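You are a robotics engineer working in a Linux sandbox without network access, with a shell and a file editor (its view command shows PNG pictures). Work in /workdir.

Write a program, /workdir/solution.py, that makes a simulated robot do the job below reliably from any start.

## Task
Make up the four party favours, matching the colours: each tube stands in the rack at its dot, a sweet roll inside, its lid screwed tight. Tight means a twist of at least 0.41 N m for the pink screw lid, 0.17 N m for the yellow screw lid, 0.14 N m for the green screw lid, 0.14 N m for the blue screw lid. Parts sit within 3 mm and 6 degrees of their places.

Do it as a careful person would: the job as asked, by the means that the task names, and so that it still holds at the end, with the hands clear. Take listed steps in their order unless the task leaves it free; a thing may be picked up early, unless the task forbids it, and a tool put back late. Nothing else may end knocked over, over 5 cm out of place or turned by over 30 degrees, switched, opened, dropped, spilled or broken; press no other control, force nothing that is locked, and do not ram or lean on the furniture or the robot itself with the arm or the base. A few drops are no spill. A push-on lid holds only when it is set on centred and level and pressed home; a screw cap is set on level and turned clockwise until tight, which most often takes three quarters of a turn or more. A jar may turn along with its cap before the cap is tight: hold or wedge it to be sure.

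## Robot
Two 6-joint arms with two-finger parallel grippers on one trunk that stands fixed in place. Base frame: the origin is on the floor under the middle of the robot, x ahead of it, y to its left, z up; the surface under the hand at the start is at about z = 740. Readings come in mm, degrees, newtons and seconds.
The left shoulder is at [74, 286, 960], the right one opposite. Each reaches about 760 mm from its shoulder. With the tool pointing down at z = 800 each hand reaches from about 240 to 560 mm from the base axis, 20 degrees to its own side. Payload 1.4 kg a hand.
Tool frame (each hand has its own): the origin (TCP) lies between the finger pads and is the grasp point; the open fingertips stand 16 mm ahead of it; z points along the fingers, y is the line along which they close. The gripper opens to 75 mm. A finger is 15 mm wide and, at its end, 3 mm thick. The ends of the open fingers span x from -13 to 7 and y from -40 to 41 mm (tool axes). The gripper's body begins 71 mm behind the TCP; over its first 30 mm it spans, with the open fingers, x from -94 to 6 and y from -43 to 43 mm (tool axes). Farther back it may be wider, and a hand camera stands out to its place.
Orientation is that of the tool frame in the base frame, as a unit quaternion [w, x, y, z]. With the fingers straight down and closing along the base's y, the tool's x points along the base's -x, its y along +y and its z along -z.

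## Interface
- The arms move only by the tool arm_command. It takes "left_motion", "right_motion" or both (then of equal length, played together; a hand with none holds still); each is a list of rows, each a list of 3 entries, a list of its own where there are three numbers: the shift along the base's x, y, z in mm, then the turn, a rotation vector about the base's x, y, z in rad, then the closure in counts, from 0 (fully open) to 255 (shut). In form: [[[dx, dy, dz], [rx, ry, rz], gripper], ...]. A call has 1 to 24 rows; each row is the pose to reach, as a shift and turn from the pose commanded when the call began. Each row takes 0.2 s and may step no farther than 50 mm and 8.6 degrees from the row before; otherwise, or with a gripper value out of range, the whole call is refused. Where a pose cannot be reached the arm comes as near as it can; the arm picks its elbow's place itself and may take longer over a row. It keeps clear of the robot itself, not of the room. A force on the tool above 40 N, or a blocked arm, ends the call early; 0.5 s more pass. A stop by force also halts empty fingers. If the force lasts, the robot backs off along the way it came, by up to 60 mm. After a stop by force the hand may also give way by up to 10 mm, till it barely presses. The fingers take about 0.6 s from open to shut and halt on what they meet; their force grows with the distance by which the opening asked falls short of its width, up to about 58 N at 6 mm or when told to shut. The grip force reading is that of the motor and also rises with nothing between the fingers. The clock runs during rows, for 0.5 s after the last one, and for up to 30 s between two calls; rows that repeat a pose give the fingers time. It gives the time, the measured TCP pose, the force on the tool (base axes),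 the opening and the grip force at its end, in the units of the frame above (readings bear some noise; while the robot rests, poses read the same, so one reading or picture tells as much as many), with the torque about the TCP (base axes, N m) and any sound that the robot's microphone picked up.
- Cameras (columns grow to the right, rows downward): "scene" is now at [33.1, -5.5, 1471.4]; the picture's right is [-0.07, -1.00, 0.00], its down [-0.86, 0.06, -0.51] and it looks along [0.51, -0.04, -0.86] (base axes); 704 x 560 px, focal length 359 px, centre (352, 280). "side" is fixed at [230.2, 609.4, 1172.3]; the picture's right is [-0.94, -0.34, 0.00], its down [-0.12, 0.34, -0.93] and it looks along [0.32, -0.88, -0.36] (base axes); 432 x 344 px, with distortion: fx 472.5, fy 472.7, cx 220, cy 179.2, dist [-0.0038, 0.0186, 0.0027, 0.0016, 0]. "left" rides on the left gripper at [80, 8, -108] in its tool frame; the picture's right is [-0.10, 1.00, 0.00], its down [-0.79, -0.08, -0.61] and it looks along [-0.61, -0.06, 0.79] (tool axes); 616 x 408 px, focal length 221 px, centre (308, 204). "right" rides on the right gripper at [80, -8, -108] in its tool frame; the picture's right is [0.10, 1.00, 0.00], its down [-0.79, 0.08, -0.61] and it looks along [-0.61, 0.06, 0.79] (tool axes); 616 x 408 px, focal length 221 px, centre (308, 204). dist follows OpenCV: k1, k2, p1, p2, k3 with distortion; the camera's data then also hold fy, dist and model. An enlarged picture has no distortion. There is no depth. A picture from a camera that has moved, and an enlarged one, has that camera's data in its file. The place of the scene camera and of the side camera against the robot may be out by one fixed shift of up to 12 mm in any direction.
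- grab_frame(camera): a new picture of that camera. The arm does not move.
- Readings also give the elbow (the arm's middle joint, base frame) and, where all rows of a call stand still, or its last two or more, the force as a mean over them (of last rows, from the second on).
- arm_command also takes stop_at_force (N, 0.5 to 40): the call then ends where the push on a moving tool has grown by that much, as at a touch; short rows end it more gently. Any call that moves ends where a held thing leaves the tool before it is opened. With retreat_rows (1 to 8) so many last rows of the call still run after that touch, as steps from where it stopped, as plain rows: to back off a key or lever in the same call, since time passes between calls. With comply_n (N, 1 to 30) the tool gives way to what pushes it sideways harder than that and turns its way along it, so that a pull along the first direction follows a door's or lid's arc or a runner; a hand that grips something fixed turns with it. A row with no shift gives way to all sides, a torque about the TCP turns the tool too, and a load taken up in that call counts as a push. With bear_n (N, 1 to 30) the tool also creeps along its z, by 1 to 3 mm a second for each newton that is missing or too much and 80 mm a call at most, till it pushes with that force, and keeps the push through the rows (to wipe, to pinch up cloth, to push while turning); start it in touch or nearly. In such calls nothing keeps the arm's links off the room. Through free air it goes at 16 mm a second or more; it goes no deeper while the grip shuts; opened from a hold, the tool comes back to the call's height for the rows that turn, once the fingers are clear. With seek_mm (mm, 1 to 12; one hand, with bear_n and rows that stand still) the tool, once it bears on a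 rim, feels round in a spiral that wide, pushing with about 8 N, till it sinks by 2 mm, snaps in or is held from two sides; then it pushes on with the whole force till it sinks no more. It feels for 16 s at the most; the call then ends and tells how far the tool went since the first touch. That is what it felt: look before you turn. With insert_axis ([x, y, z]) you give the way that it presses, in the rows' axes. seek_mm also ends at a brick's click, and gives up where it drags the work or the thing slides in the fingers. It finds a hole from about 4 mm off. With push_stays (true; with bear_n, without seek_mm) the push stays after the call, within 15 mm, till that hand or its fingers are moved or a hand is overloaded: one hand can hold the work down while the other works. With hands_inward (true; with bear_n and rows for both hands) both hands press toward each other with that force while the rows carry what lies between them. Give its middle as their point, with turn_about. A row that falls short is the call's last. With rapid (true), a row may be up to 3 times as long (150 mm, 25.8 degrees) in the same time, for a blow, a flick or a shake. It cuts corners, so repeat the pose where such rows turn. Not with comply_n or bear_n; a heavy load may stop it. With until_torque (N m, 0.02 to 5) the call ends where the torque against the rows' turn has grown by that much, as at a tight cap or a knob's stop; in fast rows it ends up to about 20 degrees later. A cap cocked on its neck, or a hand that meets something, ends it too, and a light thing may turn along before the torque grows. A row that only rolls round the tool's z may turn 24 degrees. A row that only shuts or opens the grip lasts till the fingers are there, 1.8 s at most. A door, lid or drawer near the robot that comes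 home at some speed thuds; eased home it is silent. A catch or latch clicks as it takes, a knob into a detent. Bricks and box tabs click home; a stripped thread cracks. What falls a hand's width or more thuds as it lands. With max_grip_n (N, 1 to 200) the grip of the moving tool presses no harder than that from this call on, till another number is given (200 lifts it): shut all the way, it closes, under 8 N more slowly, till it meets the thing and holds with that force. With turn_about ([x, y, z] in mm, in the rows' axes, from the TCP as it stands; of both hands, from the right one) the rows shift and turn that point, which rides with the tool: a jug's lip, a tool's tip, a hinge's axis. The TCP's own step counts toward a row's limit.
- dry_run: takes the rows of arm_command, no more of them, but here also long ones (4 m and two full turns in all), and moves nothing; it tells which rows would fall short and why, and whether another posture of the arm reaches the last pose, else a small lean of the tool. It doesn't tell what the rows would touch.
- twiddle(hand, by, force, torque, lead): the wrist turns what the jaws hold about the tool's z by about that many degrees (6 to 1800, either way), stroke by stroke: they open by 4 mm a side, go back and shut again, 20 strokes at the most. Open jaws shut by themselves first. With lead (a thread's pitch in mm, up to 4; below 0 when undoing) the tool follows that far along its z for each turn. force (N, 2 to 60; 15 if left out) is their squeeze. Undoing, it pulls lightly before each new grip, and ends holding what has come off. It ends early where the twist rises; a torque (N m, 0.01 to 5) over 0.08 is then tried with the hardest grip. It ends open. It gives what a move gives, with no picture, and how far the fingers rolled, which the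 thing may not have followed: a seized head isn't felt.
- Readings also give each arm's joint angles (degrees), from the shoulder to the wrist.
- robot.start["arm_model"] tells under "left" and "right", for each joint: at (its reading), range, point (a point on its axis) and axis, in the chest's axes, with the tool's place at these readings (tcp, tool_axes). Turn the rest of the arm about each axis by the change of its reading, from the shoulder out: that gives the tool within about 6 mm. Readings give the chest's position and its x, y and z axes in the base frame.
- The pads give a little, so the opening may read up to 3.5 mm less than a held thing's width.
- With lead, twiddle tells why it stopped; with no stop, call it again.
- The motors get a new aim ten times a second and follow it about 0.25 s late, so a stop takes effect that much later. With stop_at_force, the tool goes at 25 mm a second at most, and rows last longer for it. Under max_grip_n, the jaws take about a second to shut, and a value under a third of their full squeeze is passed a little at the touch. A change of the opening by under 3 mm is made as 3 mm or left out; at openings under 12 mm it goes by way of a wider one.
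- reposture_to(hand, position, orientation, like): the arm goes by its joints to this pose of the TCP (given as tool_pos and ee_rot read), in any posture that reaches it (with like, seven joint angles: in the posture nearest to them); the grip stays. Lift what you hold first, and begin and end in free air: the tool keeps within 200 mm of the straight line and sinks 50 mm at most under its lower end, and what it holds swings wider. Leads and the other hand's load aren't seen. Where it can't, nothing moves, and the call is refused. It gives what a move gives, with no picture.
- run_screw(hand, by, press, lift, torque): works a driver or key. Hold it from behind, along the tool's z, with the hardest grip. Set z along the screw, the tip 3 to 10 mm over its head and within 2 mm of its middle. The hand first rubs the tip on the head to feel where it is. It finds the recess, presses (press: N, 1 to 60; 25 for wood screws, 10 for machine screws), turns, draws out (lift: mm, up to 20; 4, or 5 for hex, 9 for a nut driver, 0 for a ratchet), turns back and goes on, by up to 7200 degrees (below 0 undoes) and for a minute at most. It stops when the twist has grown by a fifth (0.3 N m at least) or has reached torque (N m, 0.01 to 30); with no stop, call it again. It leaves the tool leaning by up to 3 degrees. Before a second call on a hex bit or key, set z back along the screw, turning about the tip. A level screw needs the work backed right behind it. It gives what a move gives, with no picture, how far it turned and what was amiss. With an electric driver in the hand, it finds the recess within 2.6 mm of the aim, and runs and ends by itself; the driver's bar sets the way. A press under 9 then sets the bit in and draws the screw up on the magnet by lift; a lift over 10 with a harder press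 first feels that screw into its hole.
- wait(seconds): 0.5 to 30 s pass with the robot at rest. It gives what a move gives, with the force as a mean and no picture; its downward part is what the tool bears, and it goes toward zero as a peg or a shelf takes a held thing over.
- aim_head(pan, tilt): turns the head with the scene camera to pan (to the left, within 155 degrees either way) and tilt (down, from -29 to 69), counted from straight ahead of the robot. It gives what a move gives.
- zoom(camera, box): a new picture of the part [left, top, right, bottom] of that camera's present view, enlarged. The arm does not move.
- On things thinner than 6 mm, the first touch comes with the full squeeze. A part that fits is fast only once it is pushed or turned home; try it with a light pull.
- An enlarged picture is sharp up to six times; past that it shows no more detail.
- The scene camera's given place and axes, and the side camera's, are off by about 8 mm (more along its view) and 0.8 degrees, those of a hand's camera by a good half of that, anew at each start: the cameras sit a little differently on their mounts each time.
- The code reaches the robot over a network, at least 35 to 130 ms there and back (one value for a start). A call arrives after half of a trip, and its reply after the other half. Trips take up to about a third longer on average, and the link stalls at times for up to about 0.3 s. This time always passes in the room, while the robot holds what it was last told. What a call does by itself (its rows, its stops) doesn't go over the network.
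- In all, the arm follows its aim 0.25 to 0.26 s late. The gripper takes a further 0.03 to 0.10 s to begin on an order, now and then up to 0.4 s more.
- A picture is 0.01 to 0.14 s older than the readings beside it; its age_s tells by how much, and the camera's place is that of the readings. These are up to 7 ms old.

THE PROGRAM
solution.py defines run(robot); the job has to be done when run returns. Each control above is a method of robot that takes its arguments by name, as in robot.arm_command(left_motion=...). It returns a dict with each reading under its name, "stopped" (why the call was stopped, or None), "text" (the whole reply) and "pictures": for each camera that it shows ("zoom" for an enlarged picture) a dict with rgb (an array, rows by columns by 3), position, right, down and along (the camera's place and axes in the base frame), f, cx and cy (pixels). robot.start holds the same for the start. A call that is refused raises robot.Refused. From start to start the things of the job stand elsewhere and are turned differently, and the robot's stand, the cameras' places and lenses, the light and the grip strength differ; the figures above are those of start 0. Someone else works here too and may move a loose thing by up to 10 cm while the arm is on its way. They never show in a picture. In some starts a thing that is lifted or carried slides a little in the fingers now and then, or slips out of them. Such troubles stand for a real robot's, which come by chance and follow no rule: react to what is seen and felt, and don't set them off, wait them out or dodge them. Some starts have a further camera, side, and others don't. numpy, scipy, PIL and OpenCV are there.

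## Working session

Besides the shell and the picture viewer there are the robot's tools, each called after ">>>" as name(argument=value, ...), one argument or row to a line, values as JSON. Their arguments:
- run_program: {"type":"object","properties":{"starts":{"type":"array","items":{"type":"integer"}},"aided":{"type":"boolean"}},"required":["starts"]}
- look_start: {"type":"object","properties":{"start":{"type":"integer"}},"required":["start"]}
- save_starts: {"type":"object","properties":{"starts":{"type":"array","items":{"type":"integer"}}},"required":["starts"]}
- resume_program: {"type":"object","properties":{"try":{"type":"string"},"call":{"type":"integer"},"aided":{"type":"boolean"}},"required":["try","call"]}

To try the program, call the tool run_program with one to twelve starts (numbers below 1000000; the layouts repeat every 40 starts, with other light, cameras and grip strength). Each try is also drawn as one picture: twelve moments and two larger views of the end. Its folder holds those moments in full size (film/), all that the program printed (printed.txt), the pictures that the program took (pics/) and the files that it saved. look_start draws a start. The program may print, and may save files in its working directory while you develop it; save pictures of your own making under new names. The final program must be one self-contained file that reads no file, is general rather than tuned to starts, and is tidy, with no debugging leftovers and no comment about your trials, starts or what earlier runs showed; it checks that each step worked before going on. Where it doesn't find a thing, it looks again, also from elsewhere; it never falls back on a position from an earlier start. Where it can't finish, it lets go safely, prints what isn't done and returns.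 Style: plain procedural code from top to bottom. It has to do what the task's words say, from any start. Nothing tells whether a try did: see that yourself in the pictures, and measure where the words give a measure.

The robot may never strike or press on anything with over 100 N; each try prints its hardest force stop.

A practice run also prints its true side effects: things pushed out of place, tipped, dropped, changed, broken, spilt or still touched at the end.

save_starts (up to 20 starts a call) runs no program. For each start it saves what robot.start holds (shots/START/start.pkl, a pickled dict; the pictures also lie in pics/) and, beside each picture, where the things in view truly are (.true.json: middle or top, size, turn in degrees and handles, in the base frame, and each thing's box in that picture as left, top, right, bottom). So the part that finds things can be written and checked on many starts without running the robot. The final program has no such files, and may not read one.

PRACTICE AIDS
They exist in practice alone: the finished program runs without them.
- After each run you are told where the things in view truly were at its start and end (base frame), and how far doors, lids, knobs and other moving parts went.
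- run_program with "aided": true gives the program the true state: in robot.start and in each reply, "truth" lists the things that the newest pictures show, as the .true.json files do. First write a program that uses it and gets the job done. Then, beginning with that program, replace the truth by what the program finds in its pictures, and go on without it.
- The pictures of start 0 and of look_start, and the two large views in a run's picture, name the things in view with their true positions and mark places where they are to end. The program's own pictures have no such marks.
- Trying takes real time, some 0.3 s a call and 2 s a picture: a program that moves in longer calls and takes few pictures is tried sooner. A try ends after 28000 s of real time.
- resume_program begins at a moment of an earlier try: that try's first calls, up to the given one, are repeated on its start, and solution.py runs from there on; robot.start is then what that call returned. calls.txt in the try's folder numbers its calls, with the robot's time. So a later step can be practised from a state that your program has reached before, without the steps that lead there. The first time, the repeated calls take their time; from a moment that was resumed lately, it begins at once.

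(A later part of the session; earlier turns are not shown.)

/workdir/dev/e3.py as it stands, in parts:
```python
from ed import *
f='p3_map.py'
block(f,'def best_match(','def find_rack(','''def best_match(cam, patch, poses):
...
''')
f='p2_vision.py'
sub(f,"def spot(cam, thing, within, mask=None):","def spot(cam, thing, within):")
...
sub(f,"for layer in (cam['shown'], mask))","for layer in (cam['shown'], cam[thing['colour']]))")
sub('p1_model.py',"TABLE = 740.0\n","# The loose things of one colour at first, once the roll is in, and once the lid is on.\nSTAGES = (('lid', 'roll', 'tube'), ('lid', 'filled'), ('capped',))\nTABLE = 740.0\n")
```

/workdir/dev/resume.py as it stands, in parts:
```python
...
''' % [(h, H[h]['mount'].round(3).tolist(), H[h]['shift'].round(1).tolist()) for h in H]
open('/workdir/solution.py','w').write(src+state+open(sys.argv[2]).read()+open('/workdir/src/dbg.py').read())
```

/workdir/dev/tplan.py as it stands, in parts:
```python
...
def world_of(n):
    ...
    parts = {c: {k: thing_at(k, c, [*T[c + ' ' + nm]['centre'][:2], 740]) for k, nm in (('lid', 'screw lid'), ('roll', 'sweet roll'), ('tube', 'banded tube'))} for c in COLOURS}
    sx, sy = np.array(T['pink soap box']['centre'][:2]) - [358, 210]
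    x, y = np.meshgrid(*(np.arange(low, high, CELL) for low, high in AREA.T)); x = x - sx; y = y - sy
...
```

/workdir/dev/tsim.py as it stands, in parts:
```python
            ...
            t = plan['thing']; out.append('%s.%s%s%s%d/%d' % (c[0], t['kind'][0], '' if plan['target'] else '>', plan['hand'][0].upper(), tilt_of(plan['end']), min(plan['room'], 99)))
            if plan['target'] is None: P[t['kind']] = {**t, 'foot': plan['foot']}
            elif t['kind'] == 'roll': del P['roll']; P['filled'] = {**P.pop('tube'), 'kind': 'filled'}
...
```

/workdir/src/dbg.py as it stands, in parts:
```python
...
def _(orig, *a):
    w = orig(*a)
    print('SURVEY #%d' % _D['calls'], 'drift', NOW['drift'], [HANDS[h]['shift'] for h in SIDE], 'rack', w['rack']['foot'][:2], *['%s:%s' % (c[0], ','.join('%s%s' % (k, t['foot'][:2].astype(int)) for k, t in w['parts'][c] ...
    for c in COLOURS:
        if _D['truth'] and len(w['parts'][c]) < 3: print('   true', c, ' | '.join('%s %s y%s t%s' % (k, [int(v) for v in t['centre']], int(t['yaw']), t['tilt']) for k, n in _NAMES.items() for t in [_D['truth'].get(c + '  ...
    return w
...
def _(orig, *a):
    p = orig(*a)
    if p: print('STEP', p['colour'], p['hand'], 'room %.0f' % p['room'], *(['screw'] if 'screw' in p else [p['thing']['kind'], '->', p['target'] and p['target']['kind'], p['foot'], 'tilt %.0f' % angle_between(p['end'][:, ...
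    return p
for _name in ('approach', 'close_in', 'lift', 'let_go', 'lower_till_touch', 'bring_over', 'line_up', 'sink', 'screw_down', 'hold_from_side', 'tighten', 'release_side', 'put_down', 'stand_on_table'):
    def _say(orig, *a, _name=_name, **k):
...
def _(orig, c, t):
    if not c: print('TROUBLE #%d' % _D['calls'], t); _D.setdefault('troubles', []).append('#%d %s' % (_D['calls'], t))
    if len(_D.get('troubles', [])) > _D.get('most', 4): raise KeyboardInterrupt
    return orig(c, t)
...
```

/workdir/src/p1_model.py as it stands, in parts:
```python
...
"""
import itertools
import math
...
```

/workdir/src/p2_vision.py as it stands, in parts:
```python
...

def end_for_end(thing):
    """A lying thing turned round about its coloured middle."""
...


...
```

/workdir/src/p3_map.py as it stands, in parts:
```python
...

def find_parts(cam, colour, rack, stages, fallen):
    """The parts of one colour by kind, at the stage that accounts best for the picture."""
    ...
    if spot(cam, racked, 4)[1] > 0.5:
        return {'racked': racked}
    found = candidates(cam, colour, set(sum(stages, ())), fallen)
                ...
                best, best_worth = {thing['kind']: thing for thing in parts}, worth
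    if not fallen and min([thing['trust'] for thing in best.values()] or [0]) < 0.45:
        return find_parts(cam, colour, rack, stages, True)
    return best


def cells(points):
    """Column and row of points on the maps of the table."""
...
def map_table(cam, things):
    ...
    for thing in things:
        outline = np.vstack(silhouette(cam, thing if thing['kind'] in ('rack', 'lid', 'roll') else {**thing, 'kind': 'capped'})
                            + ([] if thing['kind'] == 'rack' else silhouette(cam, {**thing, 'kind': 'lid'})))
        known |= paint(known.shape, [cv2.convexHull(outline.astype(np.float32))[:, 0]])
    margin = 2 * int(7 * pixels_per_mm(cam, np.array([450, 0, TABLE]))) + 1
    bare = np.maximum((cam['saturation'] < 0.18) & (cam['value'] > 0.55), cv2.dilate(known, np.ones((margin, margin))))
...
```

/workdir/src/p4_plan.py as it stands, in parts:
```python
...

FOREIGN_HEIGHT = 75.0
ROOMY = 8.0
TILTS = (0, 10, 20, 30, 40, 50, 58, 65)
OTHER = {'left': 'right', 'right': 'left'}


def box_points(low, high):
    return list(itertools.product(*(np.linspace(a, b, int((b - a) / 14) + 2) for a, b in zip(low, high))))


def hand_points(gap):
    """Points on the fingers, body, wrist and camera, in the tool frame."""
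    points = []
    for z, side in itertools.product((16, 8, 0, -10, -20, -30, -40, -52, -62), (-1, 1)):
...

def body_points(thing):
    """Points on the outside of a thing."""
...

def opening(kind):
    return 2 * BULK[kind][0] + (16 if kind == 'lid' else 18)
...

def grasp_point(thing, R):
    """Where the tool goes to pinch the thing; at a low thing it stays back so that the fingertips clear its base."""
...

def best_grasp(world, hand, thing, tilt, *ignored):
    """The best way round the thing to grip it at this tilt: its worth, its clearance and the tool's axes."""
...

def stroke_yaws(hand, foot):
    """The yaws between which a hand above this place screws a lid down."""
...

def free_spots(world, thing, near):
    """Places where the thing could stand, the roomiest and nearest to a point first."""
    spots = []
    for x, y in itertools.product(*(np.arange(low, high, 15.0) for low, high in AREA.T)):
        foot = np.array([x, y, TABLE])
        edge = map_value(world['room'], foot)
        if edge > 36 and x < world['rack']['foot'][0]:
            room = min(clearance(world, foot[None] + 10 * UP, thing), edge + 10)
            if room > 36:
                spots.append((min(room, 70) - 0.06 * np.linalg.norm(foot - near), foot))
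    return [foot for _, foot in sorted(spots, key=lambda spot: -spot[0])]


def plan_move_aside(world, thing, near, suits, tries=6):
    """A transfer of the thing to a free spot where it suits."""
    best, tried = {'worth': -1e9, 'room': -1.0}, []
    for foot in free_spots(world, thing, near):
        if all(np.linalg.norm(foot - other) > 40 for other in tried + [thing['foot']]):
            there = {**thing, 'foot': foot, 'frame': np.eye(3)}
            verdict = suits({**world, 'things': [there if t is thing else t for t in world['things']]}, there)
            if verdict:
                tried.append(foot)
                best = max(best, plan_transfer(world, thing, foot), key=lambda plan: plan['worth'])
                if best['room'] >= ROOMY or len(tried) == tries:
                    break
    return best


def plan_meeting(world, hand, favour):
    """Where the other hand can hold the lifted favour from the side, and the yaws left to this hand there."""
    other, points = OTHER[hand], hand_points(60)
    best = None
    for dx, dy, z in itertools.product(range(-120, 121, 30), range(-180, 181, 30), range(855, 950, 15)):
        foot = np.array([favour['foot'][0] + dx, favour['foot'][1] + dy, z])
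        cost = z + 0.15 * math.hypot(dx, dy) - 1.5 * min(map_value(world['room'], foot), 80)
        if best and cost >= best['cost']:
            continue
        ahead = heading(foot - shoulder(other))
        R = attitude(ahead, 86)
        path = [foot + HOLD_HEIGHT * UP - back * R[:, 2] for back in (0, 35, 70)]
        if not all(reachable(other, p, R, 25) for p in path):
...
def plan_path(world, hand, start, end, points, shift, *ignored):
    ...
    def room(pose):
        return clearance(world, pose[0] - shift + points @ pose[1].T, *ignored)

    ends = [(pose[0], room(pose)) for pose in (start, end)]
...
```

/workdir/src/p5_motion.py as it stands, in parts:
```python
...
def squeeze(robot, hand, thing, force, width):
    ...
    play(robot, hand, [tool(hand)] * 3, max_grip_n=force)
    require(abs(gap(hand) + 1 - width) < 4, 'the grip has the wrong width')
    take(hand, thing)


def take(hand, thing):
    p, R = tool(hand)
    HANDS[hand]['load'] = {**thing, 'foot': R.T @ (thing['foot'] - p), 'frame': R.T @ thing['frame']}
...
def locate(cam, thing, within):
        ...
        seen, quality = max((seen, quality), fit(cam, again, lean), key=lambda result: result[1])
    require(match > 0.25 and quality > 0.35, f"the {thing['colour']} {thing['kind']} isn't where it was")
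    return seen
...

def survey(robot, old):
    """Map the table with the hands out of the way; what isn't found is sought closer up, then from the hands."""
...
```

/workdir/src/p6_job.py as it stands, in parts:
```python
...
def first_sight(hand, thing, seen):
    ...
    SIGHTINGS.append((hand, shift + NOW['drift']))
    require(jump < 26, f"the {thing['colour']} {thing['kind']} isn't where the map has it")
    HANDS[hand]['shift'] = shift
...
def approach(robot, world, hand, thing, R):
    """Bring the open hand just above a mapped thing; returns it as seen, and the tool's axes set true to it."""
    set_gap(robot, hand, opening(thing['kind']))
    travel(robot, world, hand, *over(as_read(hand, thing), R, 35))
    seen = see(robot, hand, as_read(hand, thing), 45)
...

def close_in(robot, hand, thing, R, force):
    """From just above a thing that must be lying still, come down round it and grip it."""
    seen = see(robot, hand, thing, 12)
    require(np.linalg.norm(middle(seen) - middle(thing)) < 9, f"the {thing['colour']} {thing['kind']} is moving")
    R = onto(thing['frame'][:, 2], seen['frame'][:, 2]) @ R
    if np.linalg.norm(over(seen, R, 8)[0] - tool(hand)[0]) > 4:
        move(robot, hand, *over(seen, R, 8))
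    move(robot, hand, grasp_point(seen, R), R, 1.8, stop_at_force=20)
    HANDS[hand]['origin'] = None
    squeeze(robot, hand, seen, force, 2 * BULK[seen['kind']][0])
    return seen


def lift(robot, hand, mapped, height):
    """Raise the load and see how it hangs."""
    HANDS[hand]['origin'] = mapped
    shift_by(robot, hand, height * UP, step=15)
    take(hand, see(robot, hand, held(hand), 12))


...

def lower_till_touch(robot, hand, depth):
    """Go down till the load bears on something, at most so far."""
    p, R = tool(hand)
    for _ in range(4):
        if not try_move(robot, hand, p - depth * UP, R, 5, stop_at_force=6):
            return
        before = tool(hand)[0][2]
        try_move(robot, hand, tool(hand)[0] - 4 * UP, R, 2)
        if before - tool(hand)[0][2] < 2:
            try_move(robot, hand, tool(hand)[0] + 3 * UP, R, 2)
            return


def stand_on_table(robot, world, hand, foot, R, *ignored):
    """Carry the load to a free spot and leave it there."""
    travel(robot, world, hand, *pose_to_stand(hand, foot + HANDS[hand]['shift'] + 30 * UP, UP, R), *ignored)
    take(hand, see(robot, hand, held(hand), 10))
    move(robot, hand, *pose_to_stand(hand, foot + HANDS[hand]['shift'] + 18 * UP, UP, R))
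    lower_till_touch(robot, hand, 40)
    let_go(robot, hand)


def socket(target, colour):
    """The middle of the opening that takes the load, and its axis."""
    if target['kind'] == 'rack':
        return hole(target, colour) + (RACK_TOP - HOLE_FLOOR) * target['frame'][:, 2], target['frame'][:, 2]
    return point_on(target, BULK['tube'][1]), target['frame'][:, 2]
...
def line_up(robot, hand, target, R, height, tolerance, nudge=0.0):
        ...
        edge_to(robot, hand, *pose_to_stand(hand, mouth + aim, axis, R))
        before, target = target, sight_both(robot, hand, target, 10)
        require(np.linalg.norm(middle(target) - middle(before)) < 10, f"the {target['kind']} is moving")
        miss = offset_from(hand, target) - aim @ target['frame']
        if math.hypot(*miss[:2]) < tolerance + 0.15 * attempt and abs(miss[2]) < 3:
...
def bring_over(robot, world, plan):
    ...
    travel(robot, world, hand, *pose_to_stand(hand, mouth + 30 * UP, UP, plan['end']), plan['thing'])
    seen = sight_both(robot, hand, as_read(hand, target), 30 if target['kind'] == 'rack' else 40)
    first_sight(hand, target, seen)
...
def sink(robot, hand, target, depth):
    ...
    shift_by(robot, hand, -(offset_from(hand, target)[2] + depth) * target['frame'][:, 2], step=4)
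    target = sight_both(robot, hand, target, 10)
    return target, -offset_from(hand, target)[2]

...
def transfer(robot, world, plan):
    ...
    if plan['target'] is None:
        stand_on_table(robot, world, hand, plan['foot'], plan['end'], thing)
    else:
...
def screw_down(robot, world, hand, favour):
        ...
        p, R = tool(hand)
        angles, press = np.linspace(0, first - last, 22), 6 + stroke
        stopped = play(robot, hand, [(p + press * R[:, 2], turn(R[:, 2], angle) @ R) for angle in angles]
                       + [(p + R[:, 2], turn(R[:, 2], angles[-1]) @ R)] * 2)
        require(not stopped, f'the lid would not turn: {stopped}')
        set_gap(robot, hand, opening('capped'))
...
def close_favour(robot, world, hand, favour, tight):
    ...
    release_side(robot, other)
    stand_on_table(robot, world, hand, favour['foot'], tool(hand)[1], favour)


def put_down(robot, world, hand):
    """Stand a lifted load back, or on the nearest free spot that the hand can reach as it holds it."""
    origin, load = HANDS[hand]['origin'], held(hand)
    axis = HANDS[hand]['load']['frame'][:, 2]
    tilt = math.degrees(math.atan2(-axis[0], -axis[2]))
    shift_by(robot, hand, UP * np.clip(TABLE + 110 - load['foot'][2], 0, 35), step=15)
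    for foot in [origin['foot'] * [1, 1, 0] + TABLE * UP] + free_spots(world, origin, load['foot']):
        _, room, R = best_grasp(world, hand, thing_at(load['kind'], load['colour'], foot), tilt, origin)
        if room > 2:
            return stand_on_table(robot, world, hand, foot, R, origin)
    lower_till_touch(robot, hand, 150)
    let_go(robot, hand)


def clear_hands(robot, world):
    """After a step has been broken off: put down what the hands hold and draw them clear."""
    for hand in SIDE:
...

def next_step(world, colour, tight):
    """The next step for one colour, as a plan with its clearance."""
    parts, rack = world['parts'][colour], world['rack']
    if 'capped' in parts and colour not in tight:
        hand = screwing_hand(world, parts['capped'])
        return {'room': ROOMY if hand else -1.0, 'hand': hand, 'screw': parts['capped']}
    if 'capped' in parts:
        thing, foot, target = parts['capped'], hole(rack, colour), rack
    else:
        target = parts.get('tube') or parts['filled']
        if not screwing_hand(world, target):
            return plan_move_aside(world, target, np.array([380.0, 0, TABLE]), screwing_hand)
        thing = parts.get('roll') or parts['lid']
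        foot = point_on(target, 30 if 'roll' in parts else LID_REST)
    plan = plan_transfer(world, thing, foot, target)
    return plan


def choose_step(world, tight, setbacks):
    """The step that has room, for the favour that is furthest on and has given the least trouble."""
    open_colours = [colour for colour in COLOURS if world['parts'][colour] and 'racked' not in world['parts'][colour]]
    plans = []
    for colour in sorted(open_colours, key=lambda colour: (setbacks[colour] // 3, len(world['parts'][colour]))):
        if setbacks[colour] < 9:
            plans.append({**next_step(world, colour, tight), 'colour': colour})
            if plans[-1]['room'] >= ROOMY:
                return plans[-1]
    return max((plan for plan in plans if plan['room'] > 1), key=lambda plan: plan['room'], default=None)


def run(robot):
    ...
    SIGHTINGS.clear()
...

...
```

```bash
cd /workdir/dev; cat > e1.py <<'EOF'
from ed import *
# ---------------- planning
block('p4_plan.py', 'FOREIGN_HEIGHT', 'def box_points', '''FOREIGN_HEIGHT = 75.0
ROOMY = 8.0
# Tilts of the tool against a thing's axis, each with its cost, by whether the thing stands before and after.
TILTS = {(True, True): [(tilt, 0.1 * tilt) for tilt in (0, 10, 20, 30, 40, 50, 58, 65)],
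         (False, True): [(65, 0), (58, 0), (72, 1), (50, 2), (-50, 6), (-40, 7)],
         (False, False): [(90, 0), (-90, 1), (110, 2), (-70, 3), (130, 4), (-50, 5)]}
OTHER = {'left': 'right', 'right': 'left'}
NO_PLAN = {'worth': -1e9, 'room': -1.0}
CENTRE = np.array([380.0, 0.0, TABLE])
FAILED_GRASPS = []


''')
block('p4_plan.py', 'def opening', 'def grasp_point', '''def opening(kind, skew=0.0):
    return min(2 * BULK[kind][0] + (16 if kind == 'lid' else 18) + 0.5 * abs(skew), 75)


def name(thing):
    return f"{thing['colour']} {thing['kind']}"


def clearance(world, points, *ignored):
    """The least distance from the points to anything that stands on the table."""
    least = np.hypot(map_value(world['foreign'], points), np.maximum(points[:, 2] - TABLE - FOREIGN_HEIGHT, 0)).min()
    for thing in all_things(world):
        if name(thing) not in [name(other) for other in ignored if other]:
            half, (radius, height) = (RACK_HALF, (0, RACK_TOP)) if thing['kind'] == 'rack' else (0, BULK[thing['kind']])
            local = np.abs((points - point_on(thing, height / 2)) @ thing['frame'])
            aside = np.maximum(np.hypot(*np.maximum(local[:, :2] - half, 0).T) - radius, 0)
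            least = min(least, np.hypot(aside, np.maximum(local[:, 2] - height / 2, 0)).min())
    return least


''')
block('p4_plan.py', 'def best_grasp', 'def stroke_yaws', '''def best_grasp(world, hand, thing, tilt, ignored, skews=(0,)):
    """The best way to grip the thing at this tilt: its worth, its clearance and the tool's axes.

    A lying thing may be taken askew: the closing fingers turn it into line."""
    best = (-1e9, -1.0, None)
    ways = itertools.product(range(0, 360, 12), [0]) if upright(thing) else itertools.product([180 * (tilt < 0)], skews)
    for yaw, skew in ways:
        R = turn(UP, skew) @ thing['frame'] @ attitude(yaw, tilt)
        p = grasp_point(thing, R)
        if reachable(hand, p, R, 20) and reachable(hand, p + 55 * UP, R, 20):
            points = hand_points(opening(thing['kind'], skew))
            placed = p + points @ R.T
            if placed[points[:, 2] < -15, 2].min() > TABLE + 12:
                room = clearance(world, placed, *ignored)
                q = joints(hand, p, R)
                failures = sum(failed == name(thing) and np.trace(axes.T @ R) > 2.8 for failed, axes in FAILED_GRASPS)
                worth = min(room, 18) - 0.03 * abs(q[5]) - 0.04 * abs(q[4] - 90) - 0.1 * abs(skew) - 4 * failures
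                best = max(best, (worth, room, R), key=lambda grasp: grasp[0])
    return best


def plan_transfer(world, thing, there, target=None):
    """The hand and the tool's axes at both ends for putting the thing there, with the least clearance."""
    best = NO_PLAN
    ways = [thing, end_for_end(thing)] if thing['kind'] in ('roll', 'lid') and not upright(thing) else [thing]
    for hand, way, (tilt, cost) in itertools.product(SIDE, ways[:1 + (thing['kind'] == 'roll')], TILTS[upright(thing), upright(there)]):
        if 18 - cost > best['worth']:
            start = best_grasp(world, hand, way, tilt, [thing], (0, -15, 15, -30, 30, -45, 45))
            end = best_grasp(world, hand, there, tilt, [thing, target]) if start[1] >= 0 else start
            worth = min(start[0], end[0]) - cost
            if end[1] >= 0 and worth > best['worth']:
                best = {'worth': worth, 'room': min(start[1], end[1]), 'hand': hand, 'thing': way, 'there': there,
                        'target': target, 'start': start[2], 'end': end[2]}
    return best


''')
sub('p4_plan.py', '''    ways = [thing, end_for_end(thing)] if thing['kind'] in ('roll', 'lid') and not upright(thing) else [thing]
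    for hand, way, (tilt, cost) in itertools.product(SIDE, ways[:1 + (thing['kind'] == 'roll')], TILTS[upright(thing), upright(there)]):''',
'''    ways = [thing, end_for_end(thing)] if thing['kind'] == 'roll' and not upright(thing) else [thing]
    for hand, way, (tilt, cost) in itertools.product(SIDE, ways, TILTS[upright(thing), upright(there)]):''')
block('p4_plan.py', 'def free_spots', 'def plan_meeting', '''def free_spots(world, thing, near):
    """Places where the thing could stand, the roomiest and nearest to a point first."""
    spots = []
    for x, y in itertools.product(*(np.arange(low, high, 15.0) for low, high in AREA.T)):
        foot = np.array([x, y, TABLE])
        edge = map_value(world['room'], foot)
        if edge > 36 and x < world['rack']['foot'][0]:
            room = min(clearance(world, foot[None] + 10 * UP, thing), edge + 10)
            if room > 36:
                spots.append((min(room, 70) - 0.06 * np.linalg.norm(foot - near), foot))
    return [foot for _, foot in sorted(spots, key=lambda spot: -spot[0])]


def resting_poses(world, thing, place, standing):
    """The ways in which the thing can stand, or else lie, at a place."""
    kind, colour = thing['kind'], thing['colour']
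    poses = [thing_at(kind, colour, place)] if standing else [lying(kind, colour, yaw, place) for yaw in range(0, 360, 30)]
    return [there for there in poses if clearance(world, body_points(there), thing) > 4]


def changed(world, there):
    """The world as it would be with one thing put elsewhere."""
    colour = there['colour']
    return {**world, 'parts': {**world['parts'], colour: {**world['parts'][colour], there['kind']: there}}}


def plan_move_aside(world, thing, suits, standing=True, spacing=0):
    """A transfer of the thing to a free spot where it suits; spots that don't suit rule out those within the spacing."""
    best, barred = NO_PLAN, [(thing['foot'], 40 * upright(thing))]
    for place in free_spots(world, thing, CENTRE):
        if all(np.linalg.norm(place - other) >= radius for other, radius in barred):
            poses = [there for there in resting_poses(world, thing, place, standing) if suits(changed(world, there), there)]
            best = max([best] + [plan_transfer(world, thing, there) for there in poses], key=lambda plan: plan['worth'])
            if poses or spacing:
                barred.append((place, max(spacing, 40)))
            if best['room'] >= ROOMY or len(barred) > 7:
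                break
    return best


def plan_stand_up(world, thing):
    """Stand a fallen thing up; if it lies badly for that, first lay it where it can be done."""
    def liftable(world, there):
        return any(best_grasp(world, hand, there, 65, [there])[1] > ROOMY for hand in SIDE)

    def suits(world, there):
        return there['kind'] in ('roll', 'lid') or screwing_hand(world, there)

    plan = plan_move_aside(world, thing, suits)
    if plan['room'] < 4:
        plan = max(plan, plan_move_aside(world, thing, liftable, False), key=lambda plan: plan['room'])
    return plan


''')
sub('p4_plan.py', '''        return clearance(world, pose[0] - shift + points @ pose[1].T, *ignored)
''', '''        placed = pose[0] - shift + points @ pose[1].T
        return min(clearance(world, placed, *ignored), placed[:, 2].min() - TABLE + 5)
''')
# ---------------- map
sub('p3_map.py', '''def cells(points):''', '''def all_things(world):
    return [world['rack']] + [thing for parts in world['parts'].values() for thing in parts.values()]


def cells(points):''')
sub('p3_map.py', '''        outline = np.vstack(silhouette(cam, thing if thing['kind'] in ('rack', 'lid', 'roll') else {**thing, 'kind': 'capped'})
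                            + ([] if thing['kind'] == 'rack' else silhouette(cam, {**thing, 'kind': 'lid'})))
        known |= paint(known.shape, [cv2.convexHull(outline.astype(np.float32))[:, 0]])
''', '''        known |= paint(known.shape, silhouette(cam, thing) if thing['kind'] == 'rack' else [hull(cam, body_points(thing))])
''')
sub('p3_map.py', '''    if not fallen and min([thing['trust'] for thing in best.values()] or [0]) < 0.45:
        return find_parts(cam, colour, rack, stages, True)
    return best
''', '''    return best if fallen or least_trust(best) > 0.45 else find_parts(cam, colour, rack, stages, True)
''')
sub('p3_map.py', '''def find_parts(''', '''def least_trust(parts):
    return min([thing['trust'] for thing in parts.values()] or [0])


def find_parts(''')
sub('p3_map.py', "return {'racked': racked}", "return {'racked': {**racked, 'trust': 1.0}}")
# body_points moves to the vision part
s=open('/workdir/src/p4_plan.py').read(); a=s.index('def body_points'); b=s.index('def opening'); bp=s[a:b]
open('/workdir/src/p4_plan.py','w').write(s[:a]+s[b:])
sub('p2_vision.py', 'def end_for_end', bp+'def end_for_end')
# ---------------- motion
block('p5_motion.py', 'def survey', None, '''def survey(robot, old, tight, troubled):
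    """Map the table with the hands out of the way; what isn't plain is sought closer up, then from the hands."""
    for hand in SIDE:
        park(robot, old, hand)
    NOW['drift'] = np.median([offset for _, offset in SIGHTINGS] or [np.zeros(3)], 0) * [1, 1, 0]
    for hand in SIDE:
        HANDS[hand]['shift'] = np.median([offset for by, offset in SIGHTINGS if by == hand] or [NOW['drift']], 0) - NOW['drift']
    rack, parts, scene = old and old['rack'], {colour: {} for colour in COLOURS}, None
    for columns, hand in ((2, None), (3, None), (0, 'right'), (0, 'left')):
        cam = view_from_hand(robot, old, hand, 150.0 * SIDE[hand]) if hand else scene_picture(robot, columns)
        scene = scene or cam
        if not (rack and hand):
            rack = find_rack(cam, rack)
        for colour in COLOURS:
            if rack and least_trust(parts[colour]) < 0.4:
                fallen = troubled or old and not all(upright(thing) for thing in old['parts'][colour].values())
                found = find_parts(cam, colour, rack, STAGES[2:] if colour in tight else STAGES, fallen)
                parts[colour] = max(parts[colour], found, key=least_trust)
        if min(least_trust(found) for found in parts.values()) >= (0.3 if columns > 2 else 0.4):
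            break
    require(rack, "the rack isn't to be seen")
    world = {'rack': rack, 'parts': parts}
    world['foreign'], world['room'] = map_table(scene, all_things(world))
    return world
''')
sub('p5_motion.py', '''    require(abs(gap(hand) + 1 - width) < 4, 'the grip has the wrong width')
    take(hand, thing)
''', '''    require(abs(gap(hand) + 1 - width) < 4, 'the grip has the wrong width')
    p, R = tool(hand)
    axis = thing['frame'][:, 2]
    spin = onto(axis, unit(axis - (axis @ R[:, 1]) * R[:, 1]))
    take(hand, {**thing, 'foot': p + spin @ (thing['foot'] - p), 'frame': spin @ thing['frame']})
''')
sub('p5_motion.py', '''f"the {thing['colour']} {thing['kind']} isn't where it was"''', '''f"the {name(thing)} isn't where it was"''')
# ---------------- job
sub('p6_job.py', '''f"the {thing['colour']} {thing['kind']} isn't where the map has it"''', '''f"the {name(thing)} isn't where the map has it"''')
sub('p6_job.py', '''    set_gap(robot, hand, opening(thing['kind']))
    travel(''', '''    set_gap(robot, hand, opening(thing['kind'], 90 - angle_between(thing['frame'][:, 2], R[:, 1])))
    travel(''')
block('p6_job.py', 'def close_in', 'def lift', '''def close_in(robot, hand, thing, R, force):
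    """From just above a thing, make sure that it keeps still, come down round it and grip it."""
    for _ in range(4):
        before, thing = thing, see(robot, hand, thing, 20)
        R = onto(before['frame'][:, 2], thing['frame'][:, 2]) @ R
        if np.linalg.norm(over(thing, R, 8)[0] - tool(hand)[0]) > 4:
            move(robot, hand, *over(thing, R, 8))
        if np.linalg.norm(middle(thing) - middle(before)) < 6:
            move(robot, hand, grasp_point(thing, R), R, 1.8, stop_at_force=20)
            HANDS[hand]['origin'] = None
            squeeze(robot, hand, thing, force, 2 * BULK[thing['kind']][0])
            return thing
    require(False, f'the {name(thing)} is moving')


''')
block('p6_job.py', 'def lower_till_touch', 'def socket', '''def lower_till_touch(robot, hand, depth):
    """Go down till the load bears on something, at most so far."""
    p, R = tool(hand)
    for _ in range(6):
        stopped = try_move(robot, hand, p - depth * UP, R, 5, stop_at_force=6)
        before = tool(hand)[0][2]
        try_move(robot, hand, tool(hand)[0] - 4 * UP, R, 2)
        if before - tool(hand)[0][2] < 2:
            try_move(robot, hand, tool(hand)[0] + 3 * UP, R, 2)
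            return
        if not stopped:
            break
    require(False, 'nothing bears the load')


def set_on_table(robot, world, hand, there, R):
    """Carry the load to a free spot and leave it there."""
    foot, axis = as_read(hand, there)['foot'], there['frame'][:, 2]
    travel(robot, world, hand, *pose_to_stand(hand, foot + 30 * UP, axis, R), there)
    check_load(robot, hand)
    move(robot, hand, *pose_to_stand(hand, foot + 18 * UP, axis, R), 5)
    lower_till_touch(robot, hand, 45)
    let_go(robot, hand)


''')
sub('p6_job.py', '''def lift(robot, hand, mapped, height):
    """Raise the load and see how it hangs."""
    HANDS[hand]['origin'] = mapped
    shift_by(robot, hand, height * UP, step=15)
    take(hand, see(robot, hand, held(hand), 12))
''', '''def check_load(robot, hand):
    """See how the load hangs; where the picture doesn't tell, the fingers still feel that it is there."""
    with contextlib.suppress(RuntimeError):
        take(hand, see(robot, hand, held(hand), 12))


def lift(robot, hand, mapped, height):
    HANDS[hand]['origin'] = mapped
    shift_by(robot, hand, height * UP, step=15)
    check_load(robot, hand)
''')
sub('p1_model.py', 'import itertools', 'import contextlib\nimport itertools')
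sub('p6_job.py', '''        before, target = target, sight_both(robot, hand, target, 10)
        require(np.linalg.norm(middle(target) - middle(before)) < 10, f"the {target['kind']} is moving")
''', '''        target = sight_both(robot, hand, target, 10)
''')
sub('p6_job.py', "30 if target['kind'] == 'rack' else 40", "25 if target['kind'] == 'rack' else 40")
sub('p6_job.py', "stand_on_table(robot, world, hand, plan['foot'], plan['end'], thing)", "set_on_table(robot, world, hand, plan['there'], plan['end'])")
sub('p6_job.py', '''        angles, press = np.linspace(0, first - last, 22), 6 + stroke
        stopped = play(robot, hand, [(p + press * R[:, 2], turn(R[:, 2], angle) @ R) for angle in angles]
                       + [(p + R[:, 2], turn(R[:, 2], angles[-1]) @ R)] * 2)
''', '''        angles = np.linspace(0, first - last, 20)
        press = max(7, 13 * (np.linalg.norm((p - shoulder(hand))[:2]) / 442) ** 1.5)
        stopped = play(robot, hand, [(p - press / 2 * UP, R)] + [(p - press * UP, turn(R[:, 2], angle) @ R) for angle in angles]
                       + [(p - share * press * UP, turn(R[:, 2], angles[-1]) @ R) for share in (0.5, 0.1, 0.1)])
''')
sub('p6_job.py', "    stand_on_table(robot, world, hand, favour['foot'], tool(hand)[1], favour)\n", "    put_down(robot, world, hand)\n")
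block('p6_job.py', 'def put_down', 'def clear_hands', '')
sub('p6_job.py', 'def socket', '''def put_down(robot, world, hand):
    """Put a lifted load back, or on the nearest free spot that the hand can reach as it holds it."""
    origin, load = HANDS[hand]['origin'], held(hand)
    axis = HANDS[hand]['load']['frame'][:, 2]
    tilt = math.degrees(math.atan2(-axis[0], -axis[2]))
    shift_by(robot, hand, UP * np.clip(TABLE + 110 - load['foot'][2], 0, 35), step=15)
    for place in [origin['foot'] * [1, 1, 0] + TABLE * UP] + free_spots(world, origin, load['foot']):
        for there in resting_poses(world, origin, place, -55 < tilt < 78):
            _, room, R = best_grasp(world, hand, there, tilt, [origin])
            if room > 2:
                return set_on_table(robot, world, hand, there, R)
    lower_till_touch(robot, hand, 200)
    let_go(robot, hand)


def socket''')
block('p6_job.py', 'def next_step', 'def run', '''def next_step(world, colour, tight):
    """The next step for one colour, as a plan with its clearance."""
    parts, rack = world['parts'][colour], world['rack']
    for thing in parts.values():
        if not upright(thing):
            return plan_stand_up(world, thing)
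    if colour in tight:
        return plan_transfer(world, parts['capped'], thing_at('capped', colour, hole(rack, colour)), rack)
    tube = parts.get('tube') or parts.get('filled') or parts['capped']
    hand = screwing_hand(world, tube)
    if 'capped' in parts:
        return {'room': ROOMY, 'hand': hand, 'screw': tube} if hand else NO_PLAN
    if not hand:
        return plan_move_aside(world, tube, screwing_hand)
    kind, height = ('roll', 30) if 'roll' in parts else ('lid', LID_REST)
    return plan_transfer(world, parts[kind], thing_at(kind, colour, point_on(tube, height)), tube)


def make_room(world, colour, tight):
    """A step that moves one of the colour's parts, or a neighbour, so that its next step has room."""
    def suits(world, _):
        return next_step(world, colour, tight)['room'] >= ROOMY

    def distance(thing):
        return min(np.linalg.norm(thing['foot'] - part['foot']) for part in world['parts'][colour].values())

    loose = [thing for owner, parts in world['parts'].items() for kind, thing in parts.items()
             if upright(thing) and kind != 'racked' and (kind != 'capped' or owner in tight)]
    for thing in sorted(loose, key=distance)[:7]:
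        if thing['colour'] == colour or suits(changed(world, {**thing, 'foot': -UP}), None):
            plan = plan_move_aside(world, thing, suits, spacing=70)
            if plan['room'] >= 5:
                return plan
    return NO_PLAN


def choose_step(world, tight, setbacks):
    """The step that has room, for the favour that is furthest on and has given the least trouble."""
    parts = world['parts']
    waiting = [colour for colour in COLOURS if parts[colour] and 'racked' not in parts[colour] and setbacks[colour] < 12]
    best = NO_PLAN
    for planner in (next_step, make_room):
        for colour in sorted(waiting, key=lambda colour: (setbacks[colour] // 3, len(parts[colour]))):
            best = max(best, {**planner(world, colour, tight), 'colour': colour}, key=lambda plan: plan['room'])
            if best['room'] >= (ROOMY if planner is next_step else 5):
                return best
        if best['room'] >= 5:
            break
    return best if best['room'] > 1 else None


''')
block('p6_job.py', '    world, tight, setbacks = None', None, '''    world, tight, setbacks, troubled = None, set(), dict.fromkeys(COLOURS, 0), False
    for _ in range(90):
        plan = None
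        try:
            clear_hands(robot, world)
            world, troubled = survey(robot, world, tight, troubled), False
            plan = choose_step(world, tight, setbacks)
            if not plan:
                break
            if 'screw' in plan:
                close_favour(robot, world, plan['hand'], plan['screw'], tight)
            else:
                transfer(robot, world, plan)
        except (RuntimeError, robot.Refused) as trouble:
            print(f'{trouble}; looking again')
            troubled = True
            if plan:
                setbacks[plan['colour']] += 1
                if 'thing' in plan:
                    FAILED_GRASPS.extend((name(plan['thing']), plan[end]) for end in ('start', 'end'))

    undone = [colour for colour in COLOURS if colour not in tight or 'racked' not in world['parts'][colour]]
    print('Not finished: ' + ', '.join(undone) if undone else 'All four favours are tight and stand in the rack.')
''')
sub('p6_job.py', '    SIGHTINGS.clear()\n', '    SIGHTINGS.clear()\n    FAILED_GRASPS.clear()\n')
sub('dbg.py', "'stand_on_table'", "'set_on_table'")
sub('dbg.py', "plan['foot']", "plan['there']['foot']") if "plan['foot']" in open('/workdir/src/dbg.py').read() else sub('dbg.py', "p['foot'], 'tilt", "p['there']['foot'], 'tilt")
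sub('dbg.py', "'%s%s' % (k, t['foot'][:2].astype(int))", "'%s%s%s%.2f' % (k[:3], '' if upright(t) else '/%d' % heading(t['frame'][:, 2]), t['foot'][:2].astype(int), t['trust'])")
sub('dbg.py', "if _D['truth'] and len(w['parts'][c]) < 3:", "if _D['truth'] and (len(w['parts'][c]) < 3 and 'racked' not in w['parts'][c] or a[3]):")
sub('dbg.py', "_D.get('most', 4)", "_D.get('most', 10)")
EOF
python3 e1.py && cd .. && ./build.sh dbg
cd dev; sed -i "/w\['things'\]/d" tplan.py tsim.py
sed -i "s/'foot': plan\['foot'\]/'foot': plan['there']['foot']/g" tsim.py
sed -i "s/    sx, sy = np.array(T\['pink soap box'\]\['centre'\]\[:2\]) - \[358, 210\]/    sx, sy = np.array(T['pink soap box']['centre'][:2]) - [358, 210] if 'pink soap box' in T else (0, 60)/" tplan.py
(python3 tsim.py $(seq 0 19) > ts1.txt 2>&1 &  python3 tsim.py $(seq 20 39) > ts2.txt 2>&1; wait); cat ts1.txt ts2.txt | cut -c1-250
```

```text
1496 solution.py
0 OK 4s p.rR30/27 p.lR0/19 Sl[885,80] p.cR30/21 y.rL40/46 y.lL30/21 Sl[855,110] y.cL65/21 g.rR10/32 g.lR10/19 Sl[855,70] g.cL50/20 b.t>L20/61 b.rR10/59 b.lL0/20 Sl[870,70] b.cL40/21
1 OK 3s p.rR40/17 p.lL20/22 Sl[855,70] p.cL30/23 y.t>L10/23 y.rR40/38 y.lL0/24 Sl[855,90] y.cR50/21 g.rR20/47 g.lL10/35 Sl[855,90] g.cR40/22 b.t>L20/44 b.rR10/54 b.lR10/23 Sr[855,100] b.cR40/22
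2 OK 4s p.rR20/38 p.lR40/14 Sl[855,80] p.cL40/29 y.t>L30/24 y.rR10/30 y.lR10/18 Sl[855,90] y.cR58/18 g.t>L10/24 g.rR10/44 g.lR20/19 Sl[855,90] g.cR50/18 b.t>L10/47 b.rR0/40 b.lL0/72 Sl[855,100] b.cR50/18
3 OK 3s p.rR10/19 p.lR0/21 Sl[855,100] p.cL40/37 y.rL30/17 y.lL10/18 Sl[855,70] y.cR40/19 g.rR30/40 g.lL10/25 Sl[855,90] g.cR30/18 b.rR20/99 b.lR20/26 Sl[855,80] b.cR30/18
4 OK 4s p.rR20/33 p.lR20/20 Sl[855,90] p.cL30/63 y.t>L20/24 y.rR10/48 y.lL40/23 Sr[870,90] y.cR40/23 g.t>L0/12 g.rR10/48 g.lR20/19 Sr[870,90] g.cR40/23 b.rR10/36 b.lR0/30 Sr[855,90] b.cR30/16
5 OK 3s p.rR10/38 p.lR10/20 Sl[855,70] p.cL30/34 y.rR30/17 y.lR30/28 Sl[855,100] y.cR30/18 g.rR20/72 g.lL0/22 Sl[855,90] g.cR30/18 b.t>L10/31 b.rR10/88 b.lL0/20 Sl[855,100] b.cR30/18
6 OK 3s p.rR10/29 p.lR10/31 Sl[855,100] p.cR50/36 y.t>L20/22 y.rR0/64 y.lL20/19 Sl[855,100] y.cR58/17 g.rR30/59 g.lR30/23 Sl[855,70] g.cR65/18 b.t>L30/66 b.rR10/99 b.lR0/82 Sl[855,100] b.cR58/13
7 OK 3s p.rR40/34 p.lL30/29 Sl[855,90] p.cL40/28 y.rL50/18 y.lL30/20 Sl[855,100] y.cR58/13 g.rR40/28 g.lL0/18 Sl[855,100] g.cR50/17 b.t>L10/57 b.rR0/90 b.lL10/29 Sl[855,90] b.cR50/17
8 OK 3s p.t>L10/21 p.rR0/20 p.lR10/22 Sr[855,100] p.cR30/66 y.t>L10/53 y.rR0/34 y.lR10/25 Sr[855,100] y.cR50/20 g.rR30/58 g.lL20/29 Sl[855,90] g.cL65/20 b.t>L30/76 b.rR0/56 b.lR0/22 Sr[855,90] b.cL58/20
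9 OK 3s p.rR10/27 p.lR10/21 Sl[855,70] p.cL40/27 y.t>L20/17 y.rR0/48 y.lR40/18 Sl[870,70] y.cR40/20 g.rR30/24 g.lR30/16 Sl[855,80] g.cR40/19 b.t>L10/52 b.rR0/90 b.lR0/24 Sl[870,70] b.cR30/19
10 OK 3s p.rR10/24 p.lR10/18 Sr[870,90] p.cR20/18 y.rR20/18 y.lL10/19 Sl[855,70] y.cR20/19 g.t>L0/18 g.rR0/32 g.lR0/34 Sl[855,90] g.cR0/22 b.t>L10/23 b.rR0/70 b.lR0/36 Sl[855,90] b.cR0/18
11 OK 3s p.rR10/44 p.lR10/21 Sl[855,100] p.cR30/59 y.t>L10/27 y.rR10/59 y.lR30/17 Sl[855,100] y.cR50/17 g.rL50/22 g.lL20/35 Sl[855,100] g.cL50/22 b.t>L10/51 b.rR10/84 b.lL0/18 Sl[855,100] b.cL40/16
12 OK 3s p.rR20/26 p.lR20/19 Sl[855,100] p.cL30/23 y.rL30/56 y.lL40/21 Sl[855,100] y.cR50/19 g.rL30/32 g.lL0/22 Sl[855,100] g.cR40/19 b.rL30/99 b.lL0/58 Sl[855,100] b.cR30/18
13 OK 3s p.rR50/17 p.lR20/23 Sl[855,90] p.cR40/44 y.rL30/32 y.lL20/22 Sl[855,100] y.cL58/17 g.rR50/25 g.lL20/18 Sl[855,90] g.cL58/19 b.rL40/74 b.lL0/96 Sl[855,90] b.cL58/20
14 OK 3s p.rR0/30 p.lR0/18 Sr[855,90] p.cL30/54 y.t>L20/32 y.rR10/45 y.lR10/19 Sr[855,70] y.cR40/22 g.rR20/65 g.lR10/59 Sl[855,90] g.cR30/21 b.rL40/67 b.lL0/18 Sl[855,70] b.cR30/21
15 OK 4s p.t>R10/30 p.rR20/51 p.lR0/21 Sr[855,100] p.cR40/44 y.t>L20/23 y.rR0/45 y.lR20/20 Sr[855,100] y.cL65/15 g.rR10/29 g.lR10/75 Sl[855,80] g.cL58/24 b.t>L20/77 b.rR10/90 b.lR0/34 Sl[855,100] b.cL50/18
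16 OK 3s p.rR20/25 p.lR20/19 Sl[855,90] p.cR50/26 y.t>R40/26 y.rR10/47 y.lR10/39 Sl[855,100] y.cR40/22 g.rR0/24 g.lR0/20 Sr[855,100] g.cR40/22 b.t>L10/66 b.rR0/69 b.lR0/57 Sl[855,90] b.cR40/22
17 OK 3s p.rR40/17 p.lL30/23 Sl[855,100] p.cL40/21 y.t>L10/33 y.rL30/47 y.lL10/18 Sl[855,90] y.cR58/17 g.rL40/19 g.lL20/26 Sl[855,100] g.cR58/21 b.rR20/94 b.lL0/25 Sl[855,100] b.cR50/21
18 OK 2s p.rR10/31 p.lR10/25 Sl[855,90] p.cL10/55 y.rL0/37 y.lL0/18 Sl[855,100] y.cL20/19 g.rL20/27 g.lL10/18 Sl[855,100] g.cL30/19 b.rL20/54 b.lL0/31 Sl[855,90] b.cL40/17
19 OK 2s p.rR40/32 p.lL0/18 Sl[855,100] p.cR40/23 y.rL20/21 y.lL0/19 Sl[855,110] y.cL30/17 g.t>L0/21 g.rR10/41 g.lR10/19 Sr[885,80] g.cL30/17 b.rL10/65 b.lL0/48 Sl[855,100] b.cL20/21
20 OK 4s p.t>L10/37 p.rR0/26 p.lR0/17 Sr[855,100] p.cR50/44 y.t>L30/34 y.rR10/18 y.lR30/17 Sr[855,100] y.cR50/14 g.t>L10/62 g.rR20/73 g.lR0/21 Sr[855,100] g.cR65/19 b.t>L30/57 b.rR0/89 b.lR0/27 Sr[855,100] b.cR65/14
21 OK 3s p.rR0/17 p.lR10/13 Sl[855,70] p.cR20/70 y.rL40/34 y.lL20/23 Sl[855,100] y.cR40/20 g.rR20/34 g.lL20/21 Sl[855,90] g.cL50/19 b.rR30/60 b.lL20/99 Sl[855,100] b.cL50/19
22 OK 2s p.rR10/31 p.lL0/25 Sl[855,100] p.cL30/52 y.rL0/34 y.lL0/18 Sl[855,100] y.cL30/19 g.rR40/24 g.lL10/19 Sl[855,90] g.cR40/21 b.rR30/70 b.lL0/68 Sl[855,90] b.cR30/20
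23 OK 3s p.rL50/33 p.lL10/17 Sl[855,110] p.cL20/26 y.t>L20/21 y.rL10/28 y.lL30/8 Sl[855,90] y.cR40/20 g.rL20/44 g.lL10/25 Sl[855,100] g.cL30/19 b.rR30/98 b.lL0/33 Sl[855,100] b.cR30/19
24 OK 3s p.rR0/22 p.lR0/23 Sr[855,90] p.cR20/20 y.t>R50/17 y.rR20/30 y.lL20/21 Sl[855,100] y.cR0/29 g.rR0/55 g.lR0/31 Sl[855,90] g.cR0/34 b.t>R30/58 b.rR10/80 b.lR0/18 Sl[855,100] b.cR0/20
25 OK 3s p.rR10/30 p.lR20/15 Sl[855,80] p.cR40/49 y.t>L20/50 y.rR0/18 y.lL0/17 Sl[855,90] y.cL58/10 g.rR30/45 g.lL10/27 Sl[855,70] g.cL50/19 b.t>R30/44 b.rR0/91 b.lR10/20 Sr[855,100] b.cL50/19
26 STUCK 36s p.rR0/53 p.lR0/20 Sl[885,80] p.cR20/67 y.rL40/22 y.lL20/35 Sl[870,90] y.cR30/21 g.rR20/67 b.t>L30/26 b.rR0/46 b.lR0/32 Sr[855,90] b.cR20/50 g.f>L10/45 g.f>L10/45 g.f>L10/45 g.f>L10/45 g.f>L10/45 g.f>L10/45 g.f>L10/45 g.f>L10/45 g.f>L10/4
27 OK 3s p.t>L10/27 p.rR40/35 p.lR0/33 Sl[855,100] p.cL65/14 y.t>L30/34 y.rR0/22 y.lR30/29 Sl[855,100] y.cR65/18 g.rR30/47 g.lR20/21 Sl[855,90] g.cR65/18 b.t>L20/58 b.rR0/92 b.lR0/27 Sl[855,100] b.cR65/18
28 OK 3s p.rR20/35 p.lR0/30 Sr[855,100] p.cR30/39 y.t>L20/26 y.rR0/18 y.lR0/27 Sr[855,90] y.cR40/19 g.rR20/39 g.lR20/20 Sl[855,90] g.cR40/19 b.t>R10/55 b.rR0/86 b.lR0/40 Sl[855,90] b.cR50/19
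29 OK 2s p.rR20/37 p.lR0/14 Sl[855,90] p.cL20/22 y.rL10/33 y.lL0/27 Sl[855,100] y.cL30/19 g.rL10/32 g.lL0/31 Sl[855,90] g.cR30/20 b.rL20/58 b.lL0/47 Sl[855,90] b.cR20/24
30 OK 3s p.rL40/21 p.lL30/19 Sl[855,100] p.cR50/18 y.rL30/41 y.lL10/19 Sl[855,70] y.cR40/18 g.rR30/40 g.lL20/68 Sl[855,100] g.cR40/19 b.t>L10/53 b.rR0/90 b.lR10/25 Sr[855,90] b.cR30/18
31 OK 3s p.t>L0/27 p.rR20/27 p.lR20/23 Sl[855,100] p.cL50/21 y.t>L20/53 y.rR10/55 y.lL20/16 Sl[855,100] y.cR58/20 g.rL30/34 g.lL20/40 Sl[855,110] g.cR50/20 b.rR40/88 b.lL0/99 Sl[855,100] b.cR40/20
32 OK 3s p.rR10/36 p.lR10/21 Sl[855,70] p.cL30/25 y.t>L30/25 y.rR0/21 y.lL0/24 Sl[855,90] y.cR30/21 g.rR20/41 g.lR20/21 Sl[855,100] g.cR30/21 b.rL40/66 b.lL10/55 Sl[855,80] b.cR40/22
33 OK 3s p.rR30/40 p.lL20/25 Sl[855,70] p.cL40/25 y.t>L10/18 y.rR0/35 y.lR10/21 Sr[855,100] y.cR58/19 g.rR58/27 g.lL10/19 Sl[855,100] g.cR58/19 b.rR40/88 b.lL10/78 Sl[855,80] b.cR58/19
34 OK 3s p.rR0/30 p.lR40/18 Sl[855,90] p.cR40/36 y.t>L10/21 y.rR0/28 y.lR10/18 Sr[855,100] y.cR30/22 g.rR20/32 g.lL0/53 Sl[885,70] g.cR30/22 b.t>L10/49 b.rR0/99 b.lR0/21 Sl[870,70] b.cR20/19
35 STUCK 38s p.rR0/40 p.lR0/21 Sl[855,70] p.cR20/28 y.t>L20/32 y.rR0/34 y.lL10/24 Sl[855,90] y.cR0/31 g.rR0/29 b.t>R0/18 b.rR0/63 b.lR0/42 Sl[855,90] b.cR10/71 g.f>L10/37 g.f>L10/44 g.f>L10/43 g.f>L10/43 g.f>L10/43 g.f>L10/43 g.f>L10/43 g.f>L10/43 g.
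36 OK 4s p.t>L10/32 p.rR20/30 p.lR0/19 Sl[855,90] p.cR20/58 y.t>L10/32 y.rR20/60 y.lR20/39 Sl[855,90] y.cR30/21 g.rR0/25 g.lR0/22 Sr[855,100] g.cL50/18 b.t>L20/52 b.rR0/19 b.lR0/23 Sl[870,70] b.cL50/18
37 OK 2s p.rR20/38 p.lR20/20 Sl[855,90] p.cL30/22 y.rL10/23 y.lL0/21 Sl[855,100] y.cR40/21 g.rL20/44 g.lL0/33 Sl[855,90] g.cR30/20 b.rR30/99 b.lL0/80 Sl[855,100] b.cR30/20
38 OK 4s p.rR0/45 p.lR0/19 Sl[870,70] p.cR10/61 y.rL50/42 y.lR40/18 Sl[870,90] y.cR30/21 g.rR50/27 g.lL0/19 Sl[855,100] g.cL40/17 b.t>L10/46 b.rR0/17 b.lL0/18 Sl[870,70] b.cL30/23
39 OK 3s p.t>L20/43 p.rR10/20 p.lR40/17 Sl[855,100] p.cL58/49 y.rL20/25 y.lL20/8 Sl[855,70] y.cL65/11 g.rR40/20 g.lL0/22 Sl[855,70] g.cR58/19 b.t>L10/71 b.rR10/71 b.lL10/24 Sr[855,70] b.cR50/19
```

```bash
cd /workdir/dev; python3 - <<'EOF'
from tab import truth
for n in (26,35):
    T=truth(n); print(n,{k:[int(x) for x in v['centre'][:2]] for k,v in T.items() if 'green' in k or 'box' in k or 'rack' in k})
EOF
```

```text
26 {'brown favour rack': [541, -162], 'green banded tube': [403, 48], 'green sweet roll': [401, -223], 'green screw lid': [232, -168], 'pink soap box': [308, 210], 'blue yo-yo box': [293, 305], 'green crayon box': [413, 275]}
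35 {'brown favour rack': [507, -151], 'green banded tube': [244, 64], 'green sweet roll': [333, -252], 'green screw lid': [234, -218], 'pink soap box': [308, 160], 'blue yo-yo box': [293, 255], 'green crayon box': [413, 225]}
```

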